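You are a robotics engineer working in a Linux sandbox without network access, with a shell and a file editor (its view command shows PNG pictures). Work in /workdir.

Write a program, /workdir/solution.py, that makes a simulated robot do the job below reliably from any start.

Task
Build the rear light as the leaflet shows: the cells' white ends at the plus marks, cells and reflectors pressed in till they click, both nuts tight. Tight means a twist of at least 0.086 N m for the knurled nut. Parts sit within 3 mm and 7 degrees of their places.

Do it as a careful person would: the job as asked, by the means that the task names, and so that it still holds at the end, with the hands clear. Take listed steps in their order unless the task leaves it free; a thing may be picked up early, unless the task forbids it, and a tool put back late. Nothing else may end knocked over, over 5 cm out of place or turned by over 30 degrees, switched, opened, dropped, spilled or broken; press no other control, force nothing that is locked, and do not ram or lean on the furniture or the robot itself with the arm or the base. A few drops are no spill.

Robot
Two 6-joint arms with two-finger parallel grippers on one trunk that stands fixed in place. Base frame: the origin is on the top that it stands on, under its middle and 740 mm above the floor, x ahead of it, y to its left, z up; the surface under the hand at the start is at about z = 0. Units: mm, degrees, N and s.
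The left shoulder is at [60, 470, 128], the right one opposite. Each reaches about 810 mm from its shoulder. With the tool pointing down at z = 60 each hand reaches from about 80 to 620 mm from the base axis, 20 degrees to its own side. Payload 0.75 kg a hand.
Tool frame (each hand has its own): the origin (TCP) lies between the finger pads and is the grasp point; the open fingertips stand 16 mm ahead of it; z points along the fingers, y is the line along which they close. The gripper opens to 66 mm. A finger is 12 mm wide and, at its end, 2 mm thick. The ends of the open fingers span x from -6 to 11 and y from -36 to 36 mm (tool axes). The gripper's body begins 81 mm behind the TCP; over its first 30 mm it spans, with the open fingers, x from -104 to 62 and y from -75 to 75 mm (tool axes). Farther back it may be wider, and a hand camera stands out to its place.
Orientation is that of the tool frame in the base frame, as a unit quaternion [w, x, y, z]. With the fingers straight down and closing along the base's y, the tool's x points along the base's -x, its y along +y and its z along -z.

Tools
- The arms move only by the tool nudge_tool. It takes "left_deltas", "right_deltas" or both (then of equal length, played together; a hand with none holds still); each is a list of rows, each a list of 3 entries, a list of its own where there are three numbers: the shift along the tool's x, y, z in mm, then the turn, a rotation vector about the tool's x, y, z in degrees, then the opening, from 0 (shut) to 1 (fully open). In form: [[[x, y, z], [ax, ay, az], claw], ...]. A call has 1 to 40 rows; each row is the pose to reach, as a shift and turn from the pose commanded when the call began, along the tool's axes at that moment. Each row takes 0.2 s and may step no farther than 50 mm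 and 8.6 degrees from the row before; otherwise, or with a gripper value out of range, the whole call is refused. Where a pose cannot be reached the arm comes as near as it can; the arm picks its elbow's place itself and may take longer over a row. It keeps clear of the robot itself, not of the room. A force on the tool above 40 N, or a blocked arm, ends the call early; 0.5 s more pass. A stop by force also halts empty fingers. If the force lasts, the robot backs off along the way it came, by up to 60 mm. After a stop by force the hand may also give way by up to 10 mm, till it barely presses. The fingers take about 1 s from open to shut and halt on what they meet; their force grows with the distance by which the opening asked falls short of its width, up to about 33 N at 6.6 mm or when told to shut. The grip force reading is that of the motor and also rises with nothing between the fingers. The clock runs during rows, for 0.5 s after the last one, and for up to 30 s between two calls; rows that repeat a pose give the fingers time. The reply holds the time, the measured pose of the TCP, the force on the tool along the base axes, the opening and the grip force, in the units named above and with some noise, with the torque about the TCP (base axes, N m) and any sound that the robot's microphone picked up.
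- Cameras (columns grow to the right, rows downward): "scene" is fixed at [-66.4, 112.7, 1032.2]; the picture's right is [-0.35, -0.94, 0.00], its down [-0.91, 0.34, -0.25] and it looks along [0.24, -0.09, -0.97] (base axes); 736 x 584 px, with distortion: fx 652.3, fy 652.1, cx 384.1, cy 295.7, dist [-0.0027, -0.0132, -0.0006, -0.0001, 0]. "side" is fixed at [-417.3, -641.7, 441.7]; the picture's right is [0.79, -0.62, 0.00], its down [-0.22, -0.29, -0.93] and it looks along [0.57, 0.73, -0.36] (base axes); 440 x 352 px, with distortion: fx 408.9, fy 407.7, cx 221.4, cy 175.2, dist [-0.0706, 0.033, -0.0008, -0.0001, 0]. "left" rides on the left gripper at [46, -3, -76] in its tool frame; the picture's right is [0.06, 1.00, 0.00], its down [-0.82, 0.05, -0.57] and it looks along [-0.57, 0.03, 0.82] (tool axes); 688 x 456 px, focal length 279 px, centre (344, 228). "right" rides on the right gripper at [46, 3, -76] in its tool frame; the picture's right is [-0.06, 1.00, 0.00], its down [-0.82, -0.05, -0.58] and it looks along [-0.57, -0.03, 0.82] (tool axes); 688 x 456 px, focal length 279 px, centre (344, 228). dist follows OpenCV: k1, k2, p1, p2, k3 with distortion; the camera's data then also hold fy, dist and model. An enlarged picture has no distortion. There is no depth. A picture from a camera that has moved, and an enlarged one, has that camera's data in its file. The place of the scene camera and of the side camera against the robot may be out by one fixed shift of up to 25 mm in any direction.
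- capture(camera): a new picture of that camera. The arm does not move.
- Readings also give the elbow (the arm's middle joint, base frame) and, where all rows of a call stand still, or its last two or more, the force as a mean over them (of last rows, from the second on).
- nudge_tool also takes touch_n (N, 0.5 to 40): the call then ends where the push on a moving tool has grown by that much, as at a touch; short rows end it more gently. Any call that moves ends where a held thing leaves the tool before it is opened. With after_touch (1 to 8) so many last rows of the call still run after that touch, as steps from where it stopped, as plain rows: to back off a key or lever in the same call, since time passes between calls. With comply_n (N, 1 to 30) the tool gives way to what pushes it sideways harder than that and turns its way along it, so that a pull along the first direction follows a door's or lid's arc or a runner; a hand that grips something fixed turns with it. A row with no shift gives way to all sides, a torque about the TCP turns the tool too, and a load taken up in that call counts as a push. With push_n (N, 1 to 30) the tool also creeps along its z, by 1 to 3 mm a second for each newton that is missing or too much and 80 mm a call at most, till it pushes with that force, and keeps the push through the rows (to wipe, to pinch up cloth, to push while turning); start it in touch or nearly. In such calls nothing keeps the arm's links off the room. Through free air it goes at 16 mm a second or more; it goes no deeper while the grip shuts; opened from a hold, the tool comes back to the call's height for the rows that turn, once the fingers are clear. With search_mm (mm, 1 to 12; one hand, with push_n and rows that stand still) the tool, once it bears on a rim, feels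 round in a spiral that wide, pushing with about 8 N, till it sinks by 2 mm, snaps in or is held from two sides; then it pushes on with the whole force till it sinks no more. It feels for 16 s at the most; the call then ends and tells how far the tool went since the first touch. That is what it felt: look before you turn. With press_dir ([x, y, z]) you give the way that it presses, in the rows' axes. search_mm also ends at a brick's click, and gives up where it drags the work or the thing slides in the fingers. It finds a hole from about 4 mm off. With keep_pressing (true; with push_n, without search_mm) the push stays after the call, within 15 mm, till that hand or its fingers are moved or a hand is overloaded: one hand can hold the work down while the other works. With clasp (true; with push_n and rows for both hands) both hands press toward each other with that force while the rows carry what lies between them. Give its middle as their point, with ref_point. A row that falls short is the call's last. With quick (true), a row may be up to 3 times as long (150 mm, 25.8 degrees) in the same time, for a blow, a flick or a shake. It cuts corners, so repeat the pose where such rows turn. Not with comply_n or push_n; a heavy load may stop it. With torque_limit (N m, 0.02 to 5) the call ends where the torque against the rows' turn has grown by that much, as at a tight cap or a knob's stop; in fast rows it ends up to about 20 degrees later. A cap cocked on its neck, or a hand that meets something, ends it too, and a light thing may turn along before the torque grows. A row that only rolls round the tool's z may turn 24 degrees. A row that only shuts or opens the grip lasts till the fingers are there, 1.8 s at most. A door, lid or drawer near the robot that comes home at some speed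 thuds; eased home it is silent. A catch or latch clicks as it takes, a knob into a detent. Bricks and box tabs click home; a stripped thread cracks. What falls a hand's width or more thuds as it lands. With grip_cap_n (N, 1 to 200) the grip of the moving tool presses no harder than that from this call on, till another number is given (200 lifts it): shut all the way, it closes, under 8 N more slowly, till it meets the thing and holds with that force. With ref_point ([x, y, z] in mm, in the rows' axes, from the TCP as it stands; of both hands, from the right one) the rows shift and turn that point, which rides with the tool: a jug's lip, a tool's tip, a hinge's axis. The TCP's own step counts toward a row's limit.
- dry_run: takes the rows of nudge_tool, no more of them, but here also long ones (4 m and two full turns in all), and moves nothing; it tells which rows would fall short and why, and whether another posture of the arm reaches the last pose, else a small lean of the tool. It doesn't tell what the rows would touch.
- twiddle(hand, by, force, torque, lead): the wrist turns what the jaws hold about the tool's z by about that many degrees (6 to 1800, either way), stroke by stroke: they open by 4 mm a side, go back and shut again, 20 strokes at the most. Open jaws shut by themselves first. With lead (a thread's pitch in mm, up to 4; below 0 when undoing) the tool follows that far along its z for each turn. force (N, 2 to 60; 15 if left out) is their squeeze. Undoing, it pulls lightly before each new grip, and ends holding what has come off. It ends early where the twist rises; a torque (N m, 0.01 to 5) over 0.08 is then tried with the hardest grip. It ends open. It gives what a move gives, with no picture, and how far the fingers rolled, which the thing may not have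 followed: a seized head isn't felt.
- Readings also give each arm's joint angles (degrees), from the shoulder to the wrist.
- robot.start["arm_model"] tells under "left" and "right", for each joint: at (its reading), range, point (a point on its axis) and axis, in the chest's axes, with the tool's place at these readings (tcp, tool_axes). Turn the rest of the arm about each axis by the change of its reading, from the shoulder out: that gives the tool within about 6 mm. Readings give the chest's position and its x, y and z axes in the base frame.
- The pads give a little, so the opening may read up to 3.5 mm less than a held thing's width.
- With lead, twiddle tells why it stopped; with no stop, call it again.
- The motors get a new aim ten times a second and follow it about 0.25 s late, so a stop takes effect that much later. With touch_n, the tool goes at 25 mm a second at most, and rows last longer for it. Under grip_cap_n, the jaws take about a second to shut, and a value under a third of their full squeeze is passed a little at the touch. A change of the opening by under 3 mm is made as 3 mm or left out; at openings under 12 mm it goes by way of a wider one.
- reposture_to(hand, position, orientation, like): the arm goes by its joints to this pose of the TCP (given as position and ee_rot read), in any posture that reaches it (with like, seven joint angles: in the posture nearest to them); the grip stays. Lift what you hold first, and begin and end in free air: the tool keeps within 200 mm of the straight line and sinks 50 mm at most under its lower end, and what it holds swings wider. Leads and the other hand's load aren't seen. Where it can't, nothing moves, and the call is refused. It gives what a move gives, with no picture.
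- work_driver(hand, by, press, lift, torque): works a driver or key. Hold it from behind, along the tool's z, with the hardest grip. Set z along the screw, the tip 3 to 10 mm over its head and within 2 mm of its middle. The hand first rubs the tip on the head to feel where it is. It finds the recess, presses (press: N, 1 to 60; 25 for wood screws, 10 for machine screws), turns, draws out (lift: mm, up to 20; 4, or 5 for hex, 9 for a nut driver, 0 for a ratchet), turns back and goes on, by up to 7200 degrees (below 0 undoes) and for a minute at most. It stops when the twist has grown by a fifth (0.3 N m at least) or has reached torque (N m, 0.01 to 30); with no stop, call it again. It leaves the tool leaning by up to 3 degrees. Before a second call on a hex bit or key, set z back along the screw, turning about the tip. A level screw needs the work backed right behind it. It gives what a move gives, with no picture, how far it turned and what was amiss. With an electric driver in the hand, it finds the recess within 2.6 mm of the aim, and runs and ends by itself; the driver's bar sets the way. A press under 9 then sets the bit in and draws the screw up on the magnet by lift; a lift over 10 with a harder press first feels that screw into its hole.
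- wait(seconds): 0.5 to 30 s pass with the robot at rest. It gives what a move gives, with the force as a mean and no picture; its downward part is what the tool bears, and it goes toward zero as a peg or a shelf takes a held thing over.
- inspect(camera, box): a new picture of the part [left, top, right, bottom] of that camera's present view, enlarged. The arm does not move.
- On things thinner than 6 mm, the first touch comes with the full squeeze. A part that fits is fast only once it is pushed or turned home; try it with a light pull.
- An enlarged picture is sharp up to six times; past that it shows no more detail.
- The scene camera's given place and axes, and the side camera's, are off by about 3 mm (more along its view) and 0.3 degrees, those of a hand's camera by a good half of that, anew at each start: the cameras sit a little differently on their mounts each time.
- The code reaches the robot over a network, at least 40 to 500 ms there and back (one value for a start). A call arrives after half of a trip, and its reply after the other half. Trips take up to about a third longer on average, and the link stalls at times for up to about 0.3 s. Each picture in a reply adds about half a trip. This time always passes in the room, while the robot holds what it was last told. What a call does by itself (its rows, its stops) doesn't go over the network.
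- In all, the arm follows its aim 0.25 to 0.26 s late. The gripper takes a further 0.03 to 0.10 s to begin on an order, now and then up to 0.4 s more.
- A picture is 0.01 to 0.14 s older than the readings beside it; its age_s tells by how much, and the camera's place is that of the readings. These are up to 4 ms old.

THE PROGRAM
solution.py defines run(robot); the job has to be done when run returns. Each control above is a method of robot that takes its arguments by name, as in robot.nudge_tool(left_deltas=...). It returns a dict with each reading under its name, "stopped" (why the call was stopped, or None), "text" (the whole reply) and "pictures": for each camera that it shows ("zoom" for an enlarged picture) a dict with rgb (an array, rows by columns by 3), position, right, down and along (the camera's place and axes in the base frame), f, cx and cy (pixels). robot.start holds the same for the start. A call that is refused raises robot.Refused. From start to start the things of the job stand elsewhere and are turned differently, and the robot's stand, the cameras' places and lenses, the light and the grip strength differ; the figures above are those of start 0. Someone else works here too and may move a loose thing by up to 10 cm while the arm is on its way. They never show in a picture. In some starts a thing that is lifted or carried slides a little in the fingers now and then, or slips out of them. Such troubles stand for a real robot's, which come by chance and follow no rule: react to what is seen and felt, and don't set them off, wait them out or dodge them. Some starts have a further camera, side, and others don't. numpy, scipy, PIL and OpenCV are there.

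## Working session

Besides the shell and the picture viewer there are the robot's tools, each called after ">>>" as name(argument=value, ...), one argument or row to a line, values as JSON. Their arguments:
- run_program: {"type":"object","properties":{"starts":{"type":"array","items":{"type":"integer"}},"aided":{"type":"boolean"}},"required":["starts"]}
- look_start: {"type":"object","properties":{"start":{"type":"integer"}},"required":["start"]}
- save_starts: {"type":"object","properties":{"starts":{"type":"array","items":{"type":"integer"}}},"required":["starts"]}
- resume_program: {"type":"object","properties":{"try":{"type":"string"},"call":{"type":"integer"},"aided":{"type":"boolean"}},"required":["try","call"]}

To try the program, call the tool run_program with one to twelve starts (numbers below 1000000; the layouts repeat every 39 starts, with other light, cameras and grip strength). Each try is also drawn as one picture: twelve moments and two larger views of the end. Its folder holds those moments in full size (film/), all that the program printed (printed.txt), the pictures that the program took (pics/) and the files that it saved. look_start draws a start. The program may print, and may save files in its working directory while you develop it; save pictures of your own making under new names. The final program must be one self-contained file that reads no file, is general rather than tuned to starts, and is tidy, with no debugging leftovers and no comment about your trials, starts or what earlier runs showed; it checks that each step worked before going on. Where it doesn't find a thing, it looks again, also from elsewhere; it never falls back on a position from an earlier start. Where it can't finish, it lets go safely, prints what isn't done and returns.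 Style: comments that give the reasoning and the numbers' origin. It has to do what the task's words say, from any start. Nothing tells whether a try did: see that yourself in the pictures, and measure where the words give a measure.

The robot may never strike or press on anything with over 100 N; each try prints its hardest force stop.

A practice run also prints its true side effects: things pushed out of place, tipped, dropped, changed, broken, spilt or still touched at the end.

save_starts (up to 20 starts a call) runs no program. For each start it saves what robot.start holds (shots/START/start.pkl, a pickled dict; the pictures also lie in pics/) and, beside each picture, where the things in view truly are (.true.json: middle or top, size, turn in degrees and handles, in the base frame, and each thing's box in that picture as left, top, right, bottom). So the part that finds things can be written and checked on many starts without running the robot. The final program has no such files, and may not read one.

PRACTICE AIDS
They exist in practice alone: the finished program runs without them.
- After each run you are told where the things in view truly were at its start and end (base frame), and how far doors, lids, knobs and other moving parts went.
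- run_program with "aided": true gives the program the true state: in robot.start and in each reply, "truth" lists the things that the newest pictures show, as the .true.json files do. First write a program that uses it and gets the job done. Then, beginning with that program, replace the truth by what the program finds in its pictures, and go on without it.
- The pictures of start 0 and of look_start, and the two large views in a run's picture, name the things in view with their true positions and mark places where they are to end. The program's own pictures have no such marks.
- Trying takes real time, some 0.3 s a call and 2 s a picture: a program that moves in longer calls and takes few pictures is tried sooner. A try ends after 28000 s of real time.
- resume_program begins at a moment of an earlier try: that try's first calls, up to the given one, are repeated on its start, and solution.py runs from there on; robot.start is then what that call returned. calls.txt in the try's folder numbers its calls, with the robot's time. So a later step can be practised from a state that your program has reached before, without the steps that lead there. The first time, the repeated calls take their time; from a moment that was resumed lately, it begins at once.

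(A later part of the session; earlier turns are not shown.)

>>> run_program(
  starts=[100,101,102,103,104,105,106,107,108,109,110,111],
)

```text
start 100: the program ran to its end; ended at 1530 s after 774 calls; force stops 0; side effects: none; picture: runs/049_start100/film.png
truly, at the start (base frame, mm): diode board middle [332.0, -15.0, 7.0], turned 46.0 degrees; mirror cup middle [50.0, 131.0, 5.0], turned 1.0 degrees; light cover middle [315.0, -219.0, 11.0], turned -94.0 degrees; battery cell middle [306.0, 114.0, 7.0], turned -152.0 degrees; prism reflector middle [25.0, -241.0, 5.0], turned -10.0 degrees; knurled nut middle [144.0, -93.0, 6.0], turned -124.0 degrees; battery cell middle [345.0, 182.0, 7.0], turned 146.0 degrees; prism reflector middle [160.0, -343.0, 5.0], turned -173.0 degrees; knurled nut middle [94.0, -177.0, 6.0], turned 166.0 degrees; rear light leaflet middle [537.0, -20.0, 133.0], turned -86.0 degrees
truly, at the end (base frame, mm): diode board middle [210.0, 10.0, 37.0], turned -90.0 degrees; mirror cup middle [210.0, 9.0, 44.0], turned 1.0 degrees; light cover middle [210.0, 10.0, 49.0], turned -90.0 degrees; battery cell middle [211.0, -28.0, 39.0], turned -90.0 degrees; prism reflector middle [210.0, 43.0, 62.0], turned 91.0 degrees; knurled nut middle [210.0, 71.0, 63.0], turned 163.0 degrees; battery cell middle [209.0, 48.0, 39.0], turned -90.0 degrees; prism reflector middle [210.0, -22.0, 62.0], turned -90.0 degrees; knurled nut middle [210.0, -51.0, 63.0], turned 165.0 degrees; carrier clip box middle [610.0, 500.0, 55.0], turned -88.0 degrees

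start 101: the program ran to its end; ended at 1125 s after 694 calls; force stops 0; side effects: none; picture: runs/049_start101/film.png
truly, at the start (base frame, mm): diode board middle [413.0, 96.0, 7.0], turned 40.0 degrees; mirror cup middle [345.0, 168.0, 5.0], turned -170.0 degrees; light cover middle [353.0, -218.0, 11.0], turned 45.0 degrees; battery cell middle [571.0, 191.0, 7.0], turned -89.0 degrees; prism reflector middle [51.0, -224.0, 5.0], turned 43.0 degrees; knurled nut middle [268.0, -114.0, 6.0], turned 104.0 degrees; battery cell middle [466.0, 193.0, 7.0], turned 83.0 degrees; prism reflector middle [156.0, -321.0, 5.0], turned -65.0 degrees; knurled nut middle [183.0, -135.0, 6.0], turned 6.0 degrees; rear light leaflet middle [632.0, -78.0, 133.0], turned -95.0 degrees
truly, at the end (base frame, mm): diode board middle [310.0, 10.0, 37.0], turned -90.0 degrees; mirror cup middle [311.0, 10.0, 44.0], turned 130.0 degrees; light cover middle [310.0, 10.0, 49.0], turned 90.0 degrees; battery cell middle [310.0, 48.0, 40.0], turned -90.0 degrees; prism reflector middle [310.0, -23.0, 62.0], turned 90.0 degrees; knurled nut middle [310.0, -51.0, 63.0], turned 103.0 degrees; battery cell middle [311.0, -28.0, 39.0], turned -90.0 degrees; prism reflector middle [310.0, 42.0, 62.0], turned 90.0 degrees; knurled nut middle [310.0, 71.0, 63.0], turned -53.0 degrees; scrap tray middle [265.0, 900.0, 15.0], turned -90.0 degrees; rusty sprocket middle [400.0, 920.0, 6.0], turned -80.0 degrees

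start 102: the program ran to its end; ended at 1291 s after 923 calls; force stops 0; side effects: none; picture: runs/049_start102/film.png
truly, at the start (base frame, mm): diode board middle [247.0, -88.0, 7.0], turned 165.0 degrees; mirror cup middle [266.0, 411.0, 5.0], turned 145.0 degrees; light cover middle [393.0, -203.0, 11.0], turned 69.0 degrees; battery cell middle [134.0, 213.0, 7.0], turned -101.0 degrees; prism reflector middle [216.0, -171.0, 5.0], turned 176.0 degrees; knurled nut middle [128.0, -68.0, 6.0], turned -72.0 degrees; battery cell middle [176.0, 143.0, 7.0], turned -100.0 degrees; prism reflector middle [195.0, -263.0, 5.0], turned 3.0 degrees; knurled nut middle [128.0, -145.0, 6.0], turned -35.0 degrees; rear light leaflet middle [527.0, 139.0, 133.0], turned -85.0 degrees
truly, at the end (base frame, mm): diode board middle [259.0, 59.0, 37.0], turned -90.0 degrees; mirror cup middle [259.0, 59.0, 44.0], turned 145.0 degrees; light cover middle [260.0, 59.0, 49.0], turned 90.0 degrees; battery cell middle [260.0, 22.0, 39.0], turned -90.0 degrees; prism reflector middle [260.0, 92.0, 62.0], turned -89.0 degrees; knurled nut middle [260.0, 121.0, 63.0], turned 63.0 degrees; battery cell middle [259.0, 98.0, 39.0], turned -90.0 degrees; prism reflector middle [261.0, 27.0, 62.0], turned 91.0 degrees; knurled nut middle [260.0, -1.0, 63.0], turned -20.0 degrees; scrap tray middle [215.0, 950.0, 15.0], turned -90.0 degrees; carrier clip box middle [660.0, 550.0, 55.0], turned -88.0 degrees; rusty sprocket middle [350.0, 970.0, 6.0], turned -80.0 degrees
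trouble: the fingers did not shut on the diode board

start 103: the program ran to its end; ended at 1105 s after 1182 calls; force stops 0; side effects: none; picture: runs/049_start103/film.png
truly, at the start (base frame, mm): diode board middle [327.0, 299.0, 7.0], turned 78.0 degrees; mirror cup middle [96.0, 195.0, 5.0], turned 136.0 degrees; light cover middle [351.0, -148.0, 11.0], turned 53.0 degrees; battery cell middle [432.0, 236.0, 7.0], turned -174.0 degrees; prism reflector middle [115.0, -223.0, 5.0], turned -119.0 degrees; knurled nut middle [170.0, -67.0, 6.0], turned -75.0 degrees; battery cell middle [244.0, 162.0, 7.0], turned -53.0 degrees; prism reflector middle [158.0, -342.0, 5.0], turned -19.0 degrees; knurled nut middle [275.0, -309.0, 6.0], turned 8.0 degrees; rear light leaflet middle [572.0, -95.0, 133.0], turned -80.0 degrees; lens wipe box middle [660.0, 325.0, 38.0], turned -94.0 degrees
truly, at the end (base frame, mm): diode board middle [260.0, -40.0, 37.0], turned -90.0 degrees; mirror cup middle [260.0, -40.0, 44.0], turned 136.0 degrees; light cover middle [261.0, -40.0, 49.0], turned 90.0 degrees; battery cell middle [261.0, -78.0, 40.0], turned -90.0 degrees; prism reflector middle [261.0, -72.0, 62.0], turned -90.0 degrees; knurled nut middle [260.0, -101.0, 63.0], turned -77.0 degrees; battery cell middle [260.0, -2.0, 39.0], turned -90.0 degrees; prism reflector middle [261.0, -7.0, 62.0], turned -90.0 degrees; knurled nut middle [260.0, 21.0, 63.0], turned 24.0 degrees; scrap tray middle [215.0, 850.0, 15.0], turned -90.0 degrees; rusty sprocket middle [350.0, 870.0, 6.0], turned -80.0 degrees; carrier clip box middle [660.0, 450.0, 55.0], turned -88.0 degrees; new sprocket middle [240.0, 1010.0, 6.0], turned -65.0 degrees

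start 104: the program ran to its end; ended at 1302 s after 762 calls; force stops 0; side effects: none; picture: runs/049_start104/film.png
truly, at the start (base frame, mm): diode board middle [198.0, 196.0, 7.0], turned -90.0 degrees; mirror cup middle [382.0, 297.0, 5.0], turned -21.0 degrees; light cover middle [377.0, -330.0, 11.0], turned 67.0 degrees; battery cell middle [262.0, 231.0, 7.0], turned -166.0 degrees; prism reflector middle [37.0, -194.0, 5.0], turned -62.0 degrees; knurled nut middle [294.0, -132.0, 6.0], turned -44.0 degrees; battery cell middle [231.0, 123.0, 7.0], turned 89.0 degrees; prism reflector middle [212.0, -353.0, 5.0], turned -24.0 degrees; knurled nut middle [190.0, -156.0, 6.0], turned 8.0 degrees; rear light leaflet middle [558.0, 83.0, 133.0], turned -82.0 degrees
truly, at the end (base frame, mm): diode board middle [310.0, 9.0, 37.0], turned -89.0 degrees; mirror cup middle [310.0, 8.0, 44.0], turned -81.0 degrees; light cover middle [310.0, 11.0, 49.0], turned 90.0 degrees; battery cell middle [310.0, 48.0, 39.0], turned -90.0 degrees; prism reflector middle [310.0, -22.0, 62.0], turned -90.0 degrees; knurled nut middle [310.0, -51.0, 63.0], turned -40.0 degrees; battery cell middle [310.0, -28.0, 39.0], turned -90.0 degrees; prism reflector middle [310.0, 43.0, 62.0], turned 90.0 degrees; knurled nut middle [310.0, 71.0, 63.0], turned 13.0 degrees
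trouble: the reflector is not where it was seen

start 105: the program ran to its end; ended at 1259 s after 748 calls; force stops 0; side effects: none; picture: runs/049_start105/film.png
truly, at the start (base frame, mm): diode board middle [182.0, 291.0, 7.0], turned 146.0 degrees; mirror cup middle [54.0, 122.0, 5.0], turned 135.0 degrees; light cover middle [366.0, -57.0, 11.0], turned -132.0 degrees; battery cell middle [425.0, 312.0, 7.0], turned 108.0 degrees; prism reflector middle [111.0, -311.0, 5.0], turned -18.0 degrees; knurled nut middle [221.0, -125.0, 6.0], turned 5.0 degrees; battery cell middle [411.0, 280.0, 7.0], turned 50.0 degrees; prism reflector middle [41.0, -330.0, 5.0], turned -116.0 degrees; knurled nut middle [202.0, -63.0, 6.0], turned -147.0 degrees; rear light leaflet middle [573.0, -65.0, 133.0], turned -83.0 degrees
truly, at the end (base frame, mm): diode board middle [260.0, 61.0, 37.0], turned -90.0 degrees; mirror cup middle [260.0, 60.0, 44.0], turned 135.0 degrees; light cover middle [260.0, 61.0, 49.0], turned -90.0 degrees; battery cell middle [260.0, 22.0, 39.0], turned -90.0 degrees; prism reflector middle [260.0, 28.0, 62.0], turned 90.0 degrees; knurled nut middle [260.0, -1.0, 63.0], turned 21.0 degrees; battery cell middle [259.0, 98.0, 40.0], turned 88.0 degrees; prism reflector middle [260.0, 93.0, 62.0], turned 90.0 degrees; knurled nut middle [260.0, 121.0, 63.0], turned 156.0 degrees; scrap tray middle [215.0, 950.0, 15.0], turned -90.0 degrees; carrier clip box middle [660.0, 550.0, 55.0], turned -88.0 degrees
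trouble: stopped in row 9 (right hand): the held thing left the tool; the commanded pose is now the measured one

start 106: the program ran to its end; ended at 1145 s after 815 calls; force stops 0; side effects: none; picture: runs/049_start106/film.png
truly, at the start (base frame, mm): diode board middle [146.0, 294.0, 7.0], turned 66.0 degrees; mirror cup middle [114.0, 154.0, 5.0], turned -79.0 degrees; light cover middle [206.0, -254.0, 11.0], turned 103.0 degrees; battery cell middle [407.0, 275.0, 7.0], turned 37.0 degrees; prism reflector middle [145.0, -65.0, 5.0], turned 81.0 degrees; knurled nut middle [86.0, 40.0, 6.0], turned -117.0 degrees; battery cell middle [291.0, 190.0, 7.0], turned 0.0 degrees; prism reflector middle [113.0, -216.0, 5.0], turned 22.0 degrees; knurled nut middle [62.0, -124.0, 6.0], turned -66.0 degrees; rear light leaflet middle [482.0, -45.0, 133.0], turned -102.0 degrees; lens wipe box middle [610.0, 425.0, 38.0], turned -94.0 degrees
truly, at the end (base frame, mm): diode board middle [210.0, 60.0, 37.0], turned -90.0 degrees; mirror cup middle [210.0, 60.0, 44.0], turned -78.0 degrees; light cover middle [211.0, 60.0, 49.0], turned -90.0 degrees; battery cell middle [210.0, 22.0, 40.0], turned -90.0 degrees; prism reflector middle [211.0, 92.0, 62.0], turned 90.0 degrees; knurled nut middle [210.0, 121.0, 63.0], turned 79.0 degrees; battery cell middle [210.0, 98.0, 39.0], turned -90.0 degrees; prism reflector middle [211.0, 27.0, 62.0], turned 90.0 degrees; knurled nut middle [210.0, -1.0, 63.0], turned -66.0 degrees; carrier clip box middle [610.0, 550.0, 55.0], turned -88.0 degrees; scrap tray middle [165.0, 950.0, 15.0], turned -90.0 degrees; lens wipe box middle [610.0, 425.0, 38.0], turned -94.0 degrees
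trouble: the cover is not where it was seen

start 107: the program ran to its end; ended at 1258 s after 1061 calls; force stops 0; side effects: none; picture: runs/049_start107/film.png
truly, at the start (base frame, mm): diode board middle [122.0, 79.0, 7.0], turned 151.0 degrees; mirror cup middle [337.0, 59.0, 5.0], turned 173.0 degrees; light cover middle [363.0, -202.0, 11.0], turned -93.0 degrees; battery cell middle [246.0, 292.0, 7.0], turned 83.0 degrees; prism reflector middle [294.0, -357.0, 5.0], turned 29.0 degrees; knurled nut middle [143.0, -61.0, 6.0], turned -79.0 degrees; battery cell middle [392.0, 97.0, 7.0], turned -96.0 degrees; prism reflector middle [223.0, -461.0, 5.0], turned 92.0 degrees; knurled nut middle [266.0, -272.0, 6.0], turned 37.0 degrees; rear light leaflet middle [546.0, 41.0, 133.0], turned -85.0 degrees
truly, at the end (base frame, mm): diode board middle [260.0, -40.0, 37.0], turned -90.0 degrees; mirror cup middle [260.0, -40.0, 44.0], turned 173.0 degrees; light cover middle [260.0, -41.0, 49.0], turned 91.0 degrees; battery cell middle [260.0, -78.0, 39.0], turned -90.0 degrees; prism reflector middle [260.0, -73.0, 62.0], turned 91.0 degrees; knurled nut middle [260.0, -101.0, 63.0], turned -75.0 degrees; battery cell middle [260.0, -2.0, 39.0], turned -90.0 degrees; prism reflector middle [260.0, -8.0, 62.0], turned 91.0 degrees; knurled nut middle [260.0, 21.0, 63.0], turned 53.0 degrees; carrier clip box middle [660.0, 450.0, 55.0], turned -88.0 degrees
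trouble: the cover is not where it was seen

start 108: the program ran to its end; ended at 1093 s after 877 calls; force stops 0; side effects: none; picture: runs/049_start108/film.png
truly, at the start (base frame, mm): diode board middle [302.0, 326.0, 7.0], turned 123.0 degrees; mirror cup middle [129.0, 175.0, 5.0], turned -3.0 degrees; light cover middle [267.0, -221.0, 11.0], turned 69.0 degrees; battery cell middle [184.0, 165.0, 7.0], turned 144.0 degrees; prism reflector middle [106.0, -235.0, 5.0], turned -64.0 degrees; knurled nut middle [79.0, -175.0, 6.0], turned -25.0 degrees; battery cell middle [301.0, 172.0, 12.0], turned 160.0 degrees; prism reflector middle [23.0, -321.0, 5.0], turned -26.0 degrees; knurled nut middle [122.0, -122.0, 6.0], turned -129.0 degrees; rear light leaflet middle [504.0, 88.0, 133.0], turned -79.0 degrees
truly, at the end (base frame, mm): diode board middle [210.0, 9.0, 37.0], turned -90.0 degrees; mirror cup middle [210.0, 10.0, 44.0], turned -4.0 degrees; light cover middle [210.0, 10.0, 49.0], turned 90.0 degrees; battery cell middle [210.0, -28.0, 39.0], turned -90.0 degrees; prism reflector middle [210.0, -23.0, 62.0], turned -91.0 degrees; knurled nut middle [210.0, -51.0, 63.0], turned -22.0 degrees; battery cell middle [211.0, 48.0, 39.0], turned -90.0 degrees; prism reflector middle [211.0, 42.0, 62.0], turned 90.0 degrees; knurled nut middle [210.0, 71.0, 63.0], turned 173.0 degrees; rusty sprocket middle [300.0, 920.0, 6.0], turned -80.0 degrees; scrap tray middle [165.0, 900.0, 15.0], turned -90.0 degrees; carrier clip box middle [610.0, 500.0, 55.0], turned -88.0 degrees
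trouble: the fingers did not shut on the mirror cup

start 109: the program ran to its end; ended at 3316 s after 1984 calls; force stops 0; side effects: none; picture: runs/049_start109/film.png
truly, at the start (base frame, mm): diode board middle [339.0, -77.0, 7.0], turned -17.0 degrees; mirror cup middle [486.0, 210.0, 5.0], turned 42.0 degrees; light cover middle [336.0, -376.0, 11.0], turned -83.0 degrees; battery cell middle [446.0, 140.0, 7.0], turned -80.0 degrees; prism reflector middle [126.0, -325.0, 5.0], turned 173.0 degrees; knurled nut middle [201.0, -186.0, 6.0], turned -169.0 degrees; battery cell middle [389.0, 39.0, 7.0], turned 5.0 degrees; prism reflector middle [208.0, -444.0, 5.0], turned 10.0 degrees; knurled nut middle [123.0, -213.0, 6.0], turned 48.0 degrees; carrier clip box middle [660.0, 450.0, 55.0], turned -88.0 degrees
truly, at the end (base frame, mm): diode board middle [260.0, -41.0, 37.0], turned -89.0 degrees; mirror cup middle [260.0, -41.0, 44.0], turned 43.0 degrees; light cover middle [260.0, -40.0, 49.0], turned 90.0 degrees; battery cell middle [261.0, -2.0, 39.0], turned -90.0 degrees; prism reflector middle [155.0, -113.0, 5.0], turned 27.0 degrees; knurled nut middle [260.0, -101.0, 63.0], turned 171.0 degrees; battery cell middle [261.0, -78.0, 39.0], turned -90.0 degrees; prism reflector middle [260.0, -73.0, 62.0], turned 90.0 degrees; knurled nut middle [260.0, 21.0, 63.0], turned 42.0 degrees; carrier clip box middle [660.0, 450.0, 55.0], turned -88.0 degrees
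trouble: the fingers did not shut on the knurled nut
trouble: stopped in row 21 (right hand): the held thing left the tool; the commanded pose is now the measured one
trouble: the fingers did not shut on the reflector
trouble: the reflector is not where it was seen
trouble: the reflector is not where it was seen
trouble: the reflector is not where it was seen
trouble: the reflector is not where it was seen
trouble: the reflector is not where it was seen
trouble: the reflector does not click
trouble: the fingers did not shut on the reflector
trouble: the reflector does not click
trouble: the fingers did not shut on the reflector
trouble: the reflector is not where it was seen
not done: reflector (1 of 2 fitted)

start 110: the program ran to its end; ended at 1373 s after 724 calls; force stops 0; side effects: none; picture: runs/049_start110/film.png
truly, at the start (base frame, mm): diode board middle [199.0, 235.0, 7.0], turned -26.0 degrees; mirror cup middle [304.0, 369.0, 5.0], turned 68.0 degrees; light cover middle [334.0, -319.0, 11.0], turned 121.0 degrees; battery cell middle [192.0, 158.0, 7.0], turned -46.0 degrees; prism reflector middle [55.0, -168.0, 5.0], turned -5.0 degrees; knurled nut middle [174.0, -83.0, 6.0], turned -136.0 degrees; battery cell middle [391.0, 36.0, 7.0], turned -62.0 degrees; prism reflector middle [230.0, -401.0, 5.0], turned -115.0 degrees; knurled nut middle [290.0, -194.0, 6.0], turned -65.0 degrees; rear light leaflet middle [572.0, 61.0, 133.0], turned -99.0 degrees
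truly, at the end (base frame, mm): diode board middle [310.0, 10.0, 37.0], turned -90.0 degrees; mirror cup middle [310.0, 10.0, 44.0], turned 67.0 degrees; light cover middle [310.0, 10.0, 49.0], turned -90.0 degrees; battery cell middle [310.0, -28.0, 39.0], turned -90.0 degrees; prism reflector middle [310.0, 43.0, 62.0], turned 90.0 degrees; knurled nut middle [310.0, 71.0, 63.0], turned -162.0 degrees; battery cell middle [310.0, 48.0, 39.0], turned -90.0 degrees; prism reflector middle [310.0, -22.0, 62.0], turned -90.0 degrees; knurled nut middle [310.0, -51.0, 63.0], turned -168.0 degrees; scrap tray middle [265.0, 900.0, 15.0], turned -90.0 degrees; rusty sprocket middle [400.0, 920.0, 6.0], turned -80.0 degrees

start 111: the program ran to its end; ended at 1093 s after 727 calls; force stops 0; side effects: none; picture: runs/049_start111/film.png
truly, at the start (base frame, mm): diode board middle [318.0, 150.0, 7.0], turned 89.0 degrees; mirror cup middle [281.0, 253.0, 5.0], turned 44.0 degrees; light cover middle [326.0, -260.0, 11.0], turned -152.0 degrees; battery cell middle [415.0, 305.0, 7.0], turned 90.0 degrees; prism reflector middle [85.0, -242.0, 5.0], turned 127.0 degrees; knurled nut middle [207.0, -68.0, 6.0], turned 17.0 degrees; battery cell middle [377.0, 167.0, 11.0], turned 170.0 degrees; prism reflector middle [207.0, -370.0, 5.0], turned 133.0 degrees; knurled nut middle [285.0, -105.0, 6.0], turned -80.0 degrees; rear light leaflet middle [614.0, 90.0, 133.0], turned -82.0 degrees
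truly, at the end (base frame, mm): diode board middle [310.0, 9.0, 37.0], turned -90.0 degrees; mirror cup middle [309.0, 10.0, 44.0], turned 43.0 degrees; light cover middle [310.0, 10.0, 49.0], turned -90.0 degrees; battery cell middle [310.0, 48.0, 39.0], turned -90.0 degrees; prism reflector middle [310.0, -23.0, 62.0], turned 91.0 degrees; knurled nut middle [310.0, -51.0, 63.0], turned -6.0 degrees; battery cell middle [309.0, -28.0, 39.0], turned -90.0 degrees; prism reflector middle [310.0, 42.0, 62.0], turned -90.0 degrees; knurled nut middle [310.0, 71.0, 63.0], turned -75.0 degrees
trouble: the cell does not lie in its place
```

```bash
cd /workdir; ls runs/049_start109/pics | wc -l; ls runs/049_start109/pics | tail -150 | tr '\n' ' '; echo; cat dev/mo.py; ls runs/049_start105/pics | tr '\n' ' ' | cut -c1-1800
```

```text
852
2037_right.json 2037_right.png 2040_right.json 2040_right.png 2043_right.json 2043_right.png 2044_right.json 2044_right.png 2046_right.json 2046_right.png 2047_zoom.json 2047_zoom.png 209_zoom.json 209_zoom.png 220_zoom.json 220_zoom.png 233_left.json 233_left.png 234_zoom.json 234_zoom.png 238_left.json 238_left.png 239_zoom.json 239_zoom.png 260_zoom.json 260_zoom.png 264_zoom.json 264_zoom.png 265_left.json 265_left.png 272_zoom.json 272_zoom.png 283_left.json 283_left.png 284_zoom.json 284_zoom.png 305_right.json 305_right.png 306_zoom.json 306_zoom.png 320_zoom.json 320_zoom.png 324_zoom.json 324_zoom.png 325_right.json 325_right.png 341_zoom.json 341_zoom.png 355_right.json 355_right.png 356_zoom.json 356_zoom.png 360_right.json 360_right.png 361_zoom.json 361_zoom.png 376_scene.json 376_scene.png 377_zoom.json 377_zoom.png 378_zoom.json 378_zoom.png 379_zoom.json 379_zoom.png 380_zoom.json 380_zoom.png 381_zoom.json 381_zoom.png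 382_zoom.json 382_zoom.png 383_zoom.json 383_zoom.png 384_zoom.json 384_zoom.png 385_zoom.json 385_zoom.png 388_right.json 388_right.png 389_zoom.json 389_zoom.png 400_zoom.json 400_zoom.png 404_zoom.json 404_zoom.png 405_right.json 405_right.png 417_zoom.json 417_zoom.png 428_right.json 428_right.png 429_zoom.json 429_zoom.png 456_right.json 456_right.png 457_zoom.json 457_zoom.png 491_right.json 491_right.png 492_zoom.json 492_zoom.png 507_right.json 507_right.png 508_zoom.json 508_zoom.png 511_right.json 511_right.png 512_zoom.json 512_zoom.png 521_zoom.json 521_zoom.png 526_zoom.json 526_zoom.png 527_right.json 527_right.png 535_zoom.json 535_zoom.png 547_right.json 547_right.png 548_zoom.json 548_zoom.png 582_right.json 582_right.png 583_zoom.json 583_zoom.png 626_right.json 626_right.png 627_zoom.json 627_zoom.png 642_right.json 642_right.png 643_zoom.json 643_zoom.png 882_right.json 882_right.png 883_zoom.json 883_zoom.png 894_zoom.json 894_zoom.png 899_zoom.json 899_zoom.png 900_right.json 900_right.png 906_zoom.json 906_zoom.png 907_zoom.json 907_zoom.png 917_right.json 917_right.png 918_zoom.json 918_zoom.png 
import cv2,sys,numpy as np,glob
# usage: mo.py out ncols scale files...
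out,nc,sc=sys.argv[1],int(sys.argv[2]),float(sys.argv[3])
ims=[]
for f in sys.argv[4:]:
    i=cv2.imread(f); 
    i=(255*(i/255.)**0.7).astype(np.uint8)
    i=cv2.resize(i,(int(688*sc),int(688*sc*i.shape[0]/i.shape[1])),interpolation=cv2.INTER_AREA); cv2.putText(i,f.split('/')[-1][:-4],(4,14),0,.45,(0,255,255),1); ims.append(i)
H=max(i.shape[0] for i in ims); ims=[np.pad(i,((0,H-i.shape[0]),(0,0),(0,0))) for i in ims]
while len(ims)%nc: ims.append(ims[0]*0)
cv2.imwrite(out,np.vstack([np.hstack(ims[k:k+nc]) for k in range(0,len(ims),nc)]))
000_left.json 000_left.png 000_right.json 000_right.png 000_scene.json 000_scene.png 000_side.json 000_side.png 009_scene.json 009_scene.png 010_zoom.json 010_zoom.png 011_zoom.json 011_zoom.png 012_zoom.json 012_zoom.png 013_zoom.json 013_zoom.png 014_zoom.json 014_zoom.png 015_zoom.json 015_zoom.png 016_zoom.json 016_zoom.png 017_zoom.json 017_zoom.png 018_zoom.json 018_zoom.png 019_zoom.json 019_zoom.png 020_zoom.json 020_zoom.png 021_zoom.json 021_zoom.png 029_left.json 029_left.png 030_left.json 030_left.png 033_left.json 033_left.png 036_left.json 036_left.png 040_left.json 040_left.png 043_left.json 043_left.png 047_left.json 047_left.png 048_zoom.json 048_zoom.png 068_zoom.json 068_zoom.png 074_zoom.json 074_zoom.png 075_left.json 075_left.png 098_zoom.json 098_zoom.png 112_left.json 112_left.png 113_zoom.json 113_zoom.png 122_left.json 122_left.png 123_zoom.json 123_zoom.png 134_zoom.json 134_zoom.png 139_zoom.json 139_zoom.png 140_left.json 140_left.png 156_zoom.json 156_zoom.png 170_left.json 170_left.png 171_zoom.json 171_zoom.png 176_left.json 176_left.png 177_zoom.json 177_zoom.png 193_zoom.json 193_zoom.png 198_zoom.json 198_zoom.png 199_left.json 199_left.png 205_zoom.json 205_zoom.png 217_left.json 217_left.png 218_zoom.json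 218_zoom.png 240_left.json 240_left.png 241_zoom.json 241_zoom.png 254_zoom.json 254_zoom.png 258_zoom.json 258_zoom.png 260_left.json 260_left.png 266_zoom.json 266_zoom.png 278_left.json 278_left.png 279_zoom.json 279_zoom.png 284_right.json 284_right.png 285_right.json 285_right.png 287_right.json 287_right.png 289_right.json 289_right.png 292_right.json 292_right.png 295_right.json 295_right.png 299_right.json 299_right.png 300_zoom.json 300_zoom.png 319_scene.json 319_scene.png 320_zoom.json 320_zoom.png 321_zoom.json 321_zoom.
```

View /workdir/runs/049_start109/film.png

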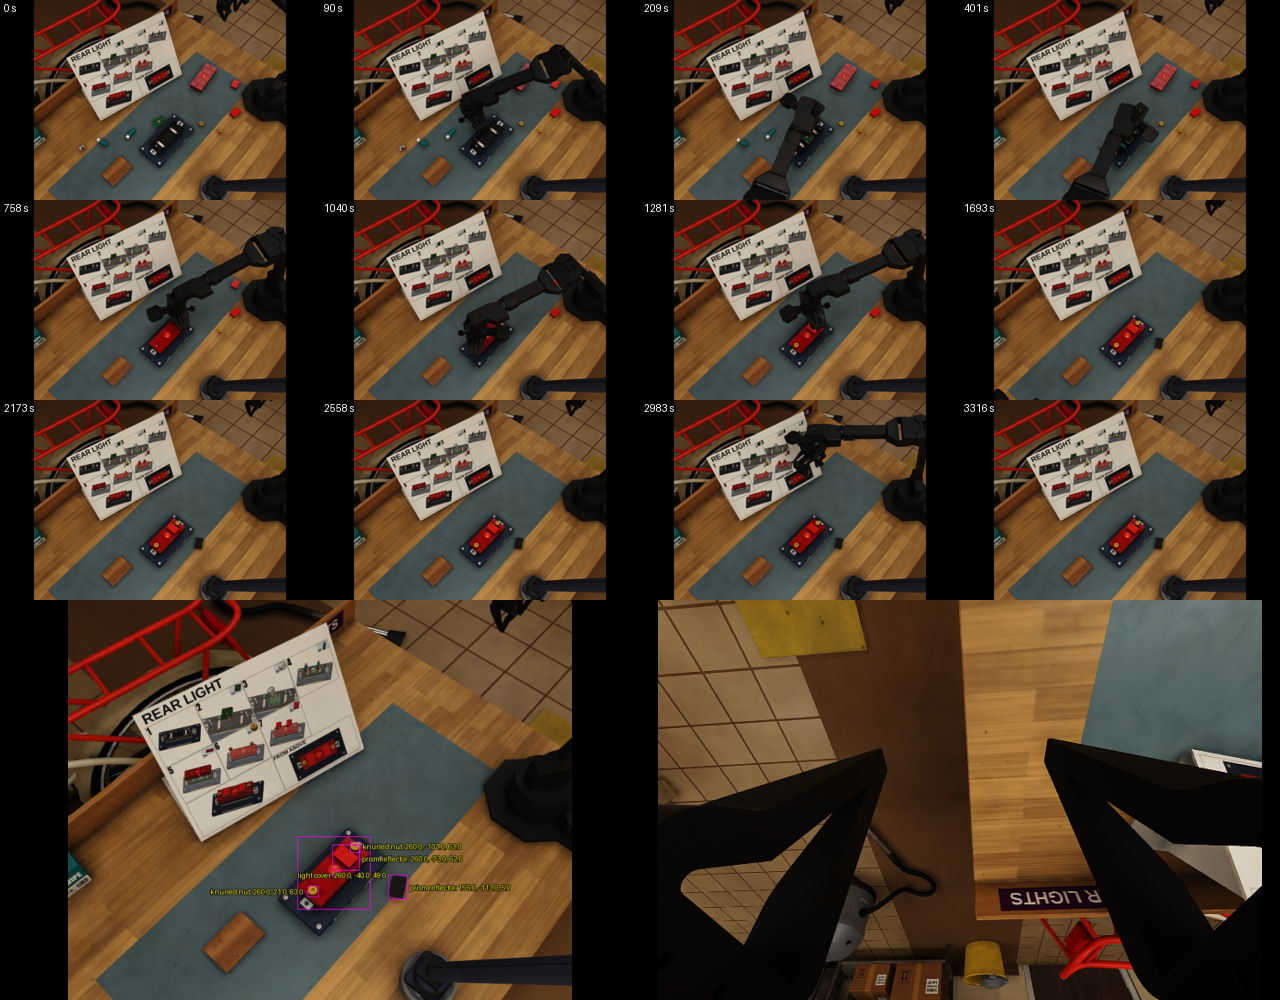

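```bash
cd /workdir; for d in runs/03[5-9]_* runs/04[059]_*; do n=$(grep -c "^\(trouble: \)\?stopped in row.*held thing left\|between the fingers" $d/printed.txt); [ $n != 0 ] && echo "$d $n $(grep -B40 'held thing left' $d/printed.txt | grep '== take' | tail -1 | cut -c1-40) $(grep -c 'not done' $d/printed.txt)"; done; ls -d runs/03[5-9]_* runs/04[059]_* | wc -l; grep -l "held thing left" runs/*/printed.txt | tr '\n' ' '; python3 dev/mo.py /tmp/m.png 3 0.6 runs/049_start105/pics/{218,240,266,279,285,292}_*.png
```

```text
runs/038_start40 8 == take knurled nut[216.  79.] | call 11 0
runs/038_start52 1 == take knurled nut[ 135. -112.] | call  0
runs/040_start64 1 == take diode board[333. 301.] | call 16 1
runs/049_start105 1  0
runs/049_start109 1  1
52
runs/028_start47/printed.txt runs/028_start76/printed.txt runs/038_start40/printed.txt runs/038_start52/printed.txt runs/040_start64/printed.txt runs/049_start105/printed.txt runs/049_start109/printed.txt 
```

View /tmp/m.png

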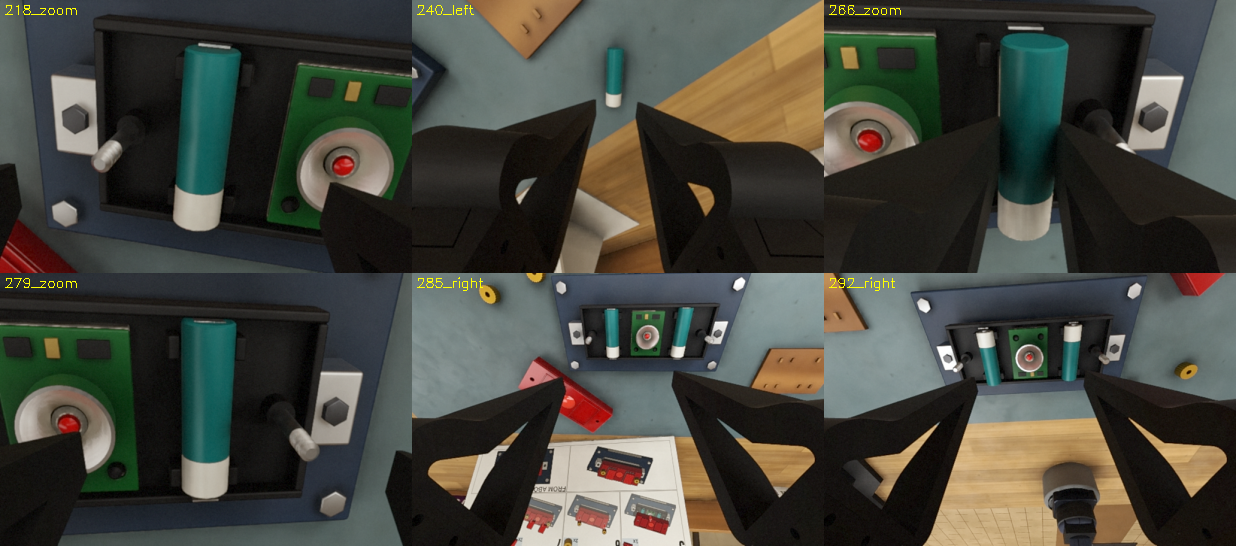

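```bash
cd /workdir; ls runs/049_start109/pics/*.png | sed 's/.*\///' | sort -n | awk -F_ '$1>900 && $1<1330' | tr '\n' ' '; grep -v dry_run runs/049_start109/calls.txt | awk '$1>1075 && $1<1135' | tr '\n' ';'
```

```text
906_zoom.png 907_zoom.png 917_right.png 918_zoom.png 1127_right.png 1128_zoom.png 1219_zoom.png 1229_scene.png 1230_zoom.png 1231_zoom.png 1232_zoom.png 1233_zoom.png 1234_zoom.png 1235_zoom.png 1236_zoom.png 1237_zoom.png 1238_zoom.png 1240_left.png 1243_left.png 1245_left.png 1250_right.png 1252_right.png 1255_right.png 1261_left.png 1264_left.png 1266_left.png 1270_right.png 1273_right.png 1275_right.png 1279_left.png 1282_left.png 1285_left.png 1289_right.png 1293_right.png 1295_right.png 1297_right.png 1298_right.png 1300_right.png 1301_zoom.png 1322_scene.png 1323_zoom.png 1324_zoom.png 1325_zoom.png 1326_zoom.png 1327_zoom.png 1328_zoom.png 1329_zoom.png 
```

```bash
cd /workdir; python3 dev/mo.py /tmp/m.png 3 0.6 runs/049_start109/pics/{1128,1219,1229,1252,1273,1298}_*.png; grep -v dry_run runs/049_start109/calls.txt | awk '$1>1210 && $1<1230' | tr '\n' ';'
```

```text
1211 1495.0 s nudge_tool;1212 1495.4 s capture;1213 1499.2 s nudge_tool;1214 1500.3 s nudge_tool;1215 1500.7 s capture;1216 1504.7 s nudge_tool;1217 1505.0 s capture;1218 1506.5 s nudge_tool;1219 1511.7 s nudge_tool;1220 1519.6 s nudge_tool;1221 1519.8 s capture;1222 1523.8 s nudge_tool;1223 1524.9 s nudge_tool;1224 1525.2 s capture;1225 1529.0 s nudge_tool;1226 1530.2 s nudge_tool;1227 1530.5 s capture;1228 1532.1 s nudge_tool;1229 1537.1 s nudge_tool;
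```

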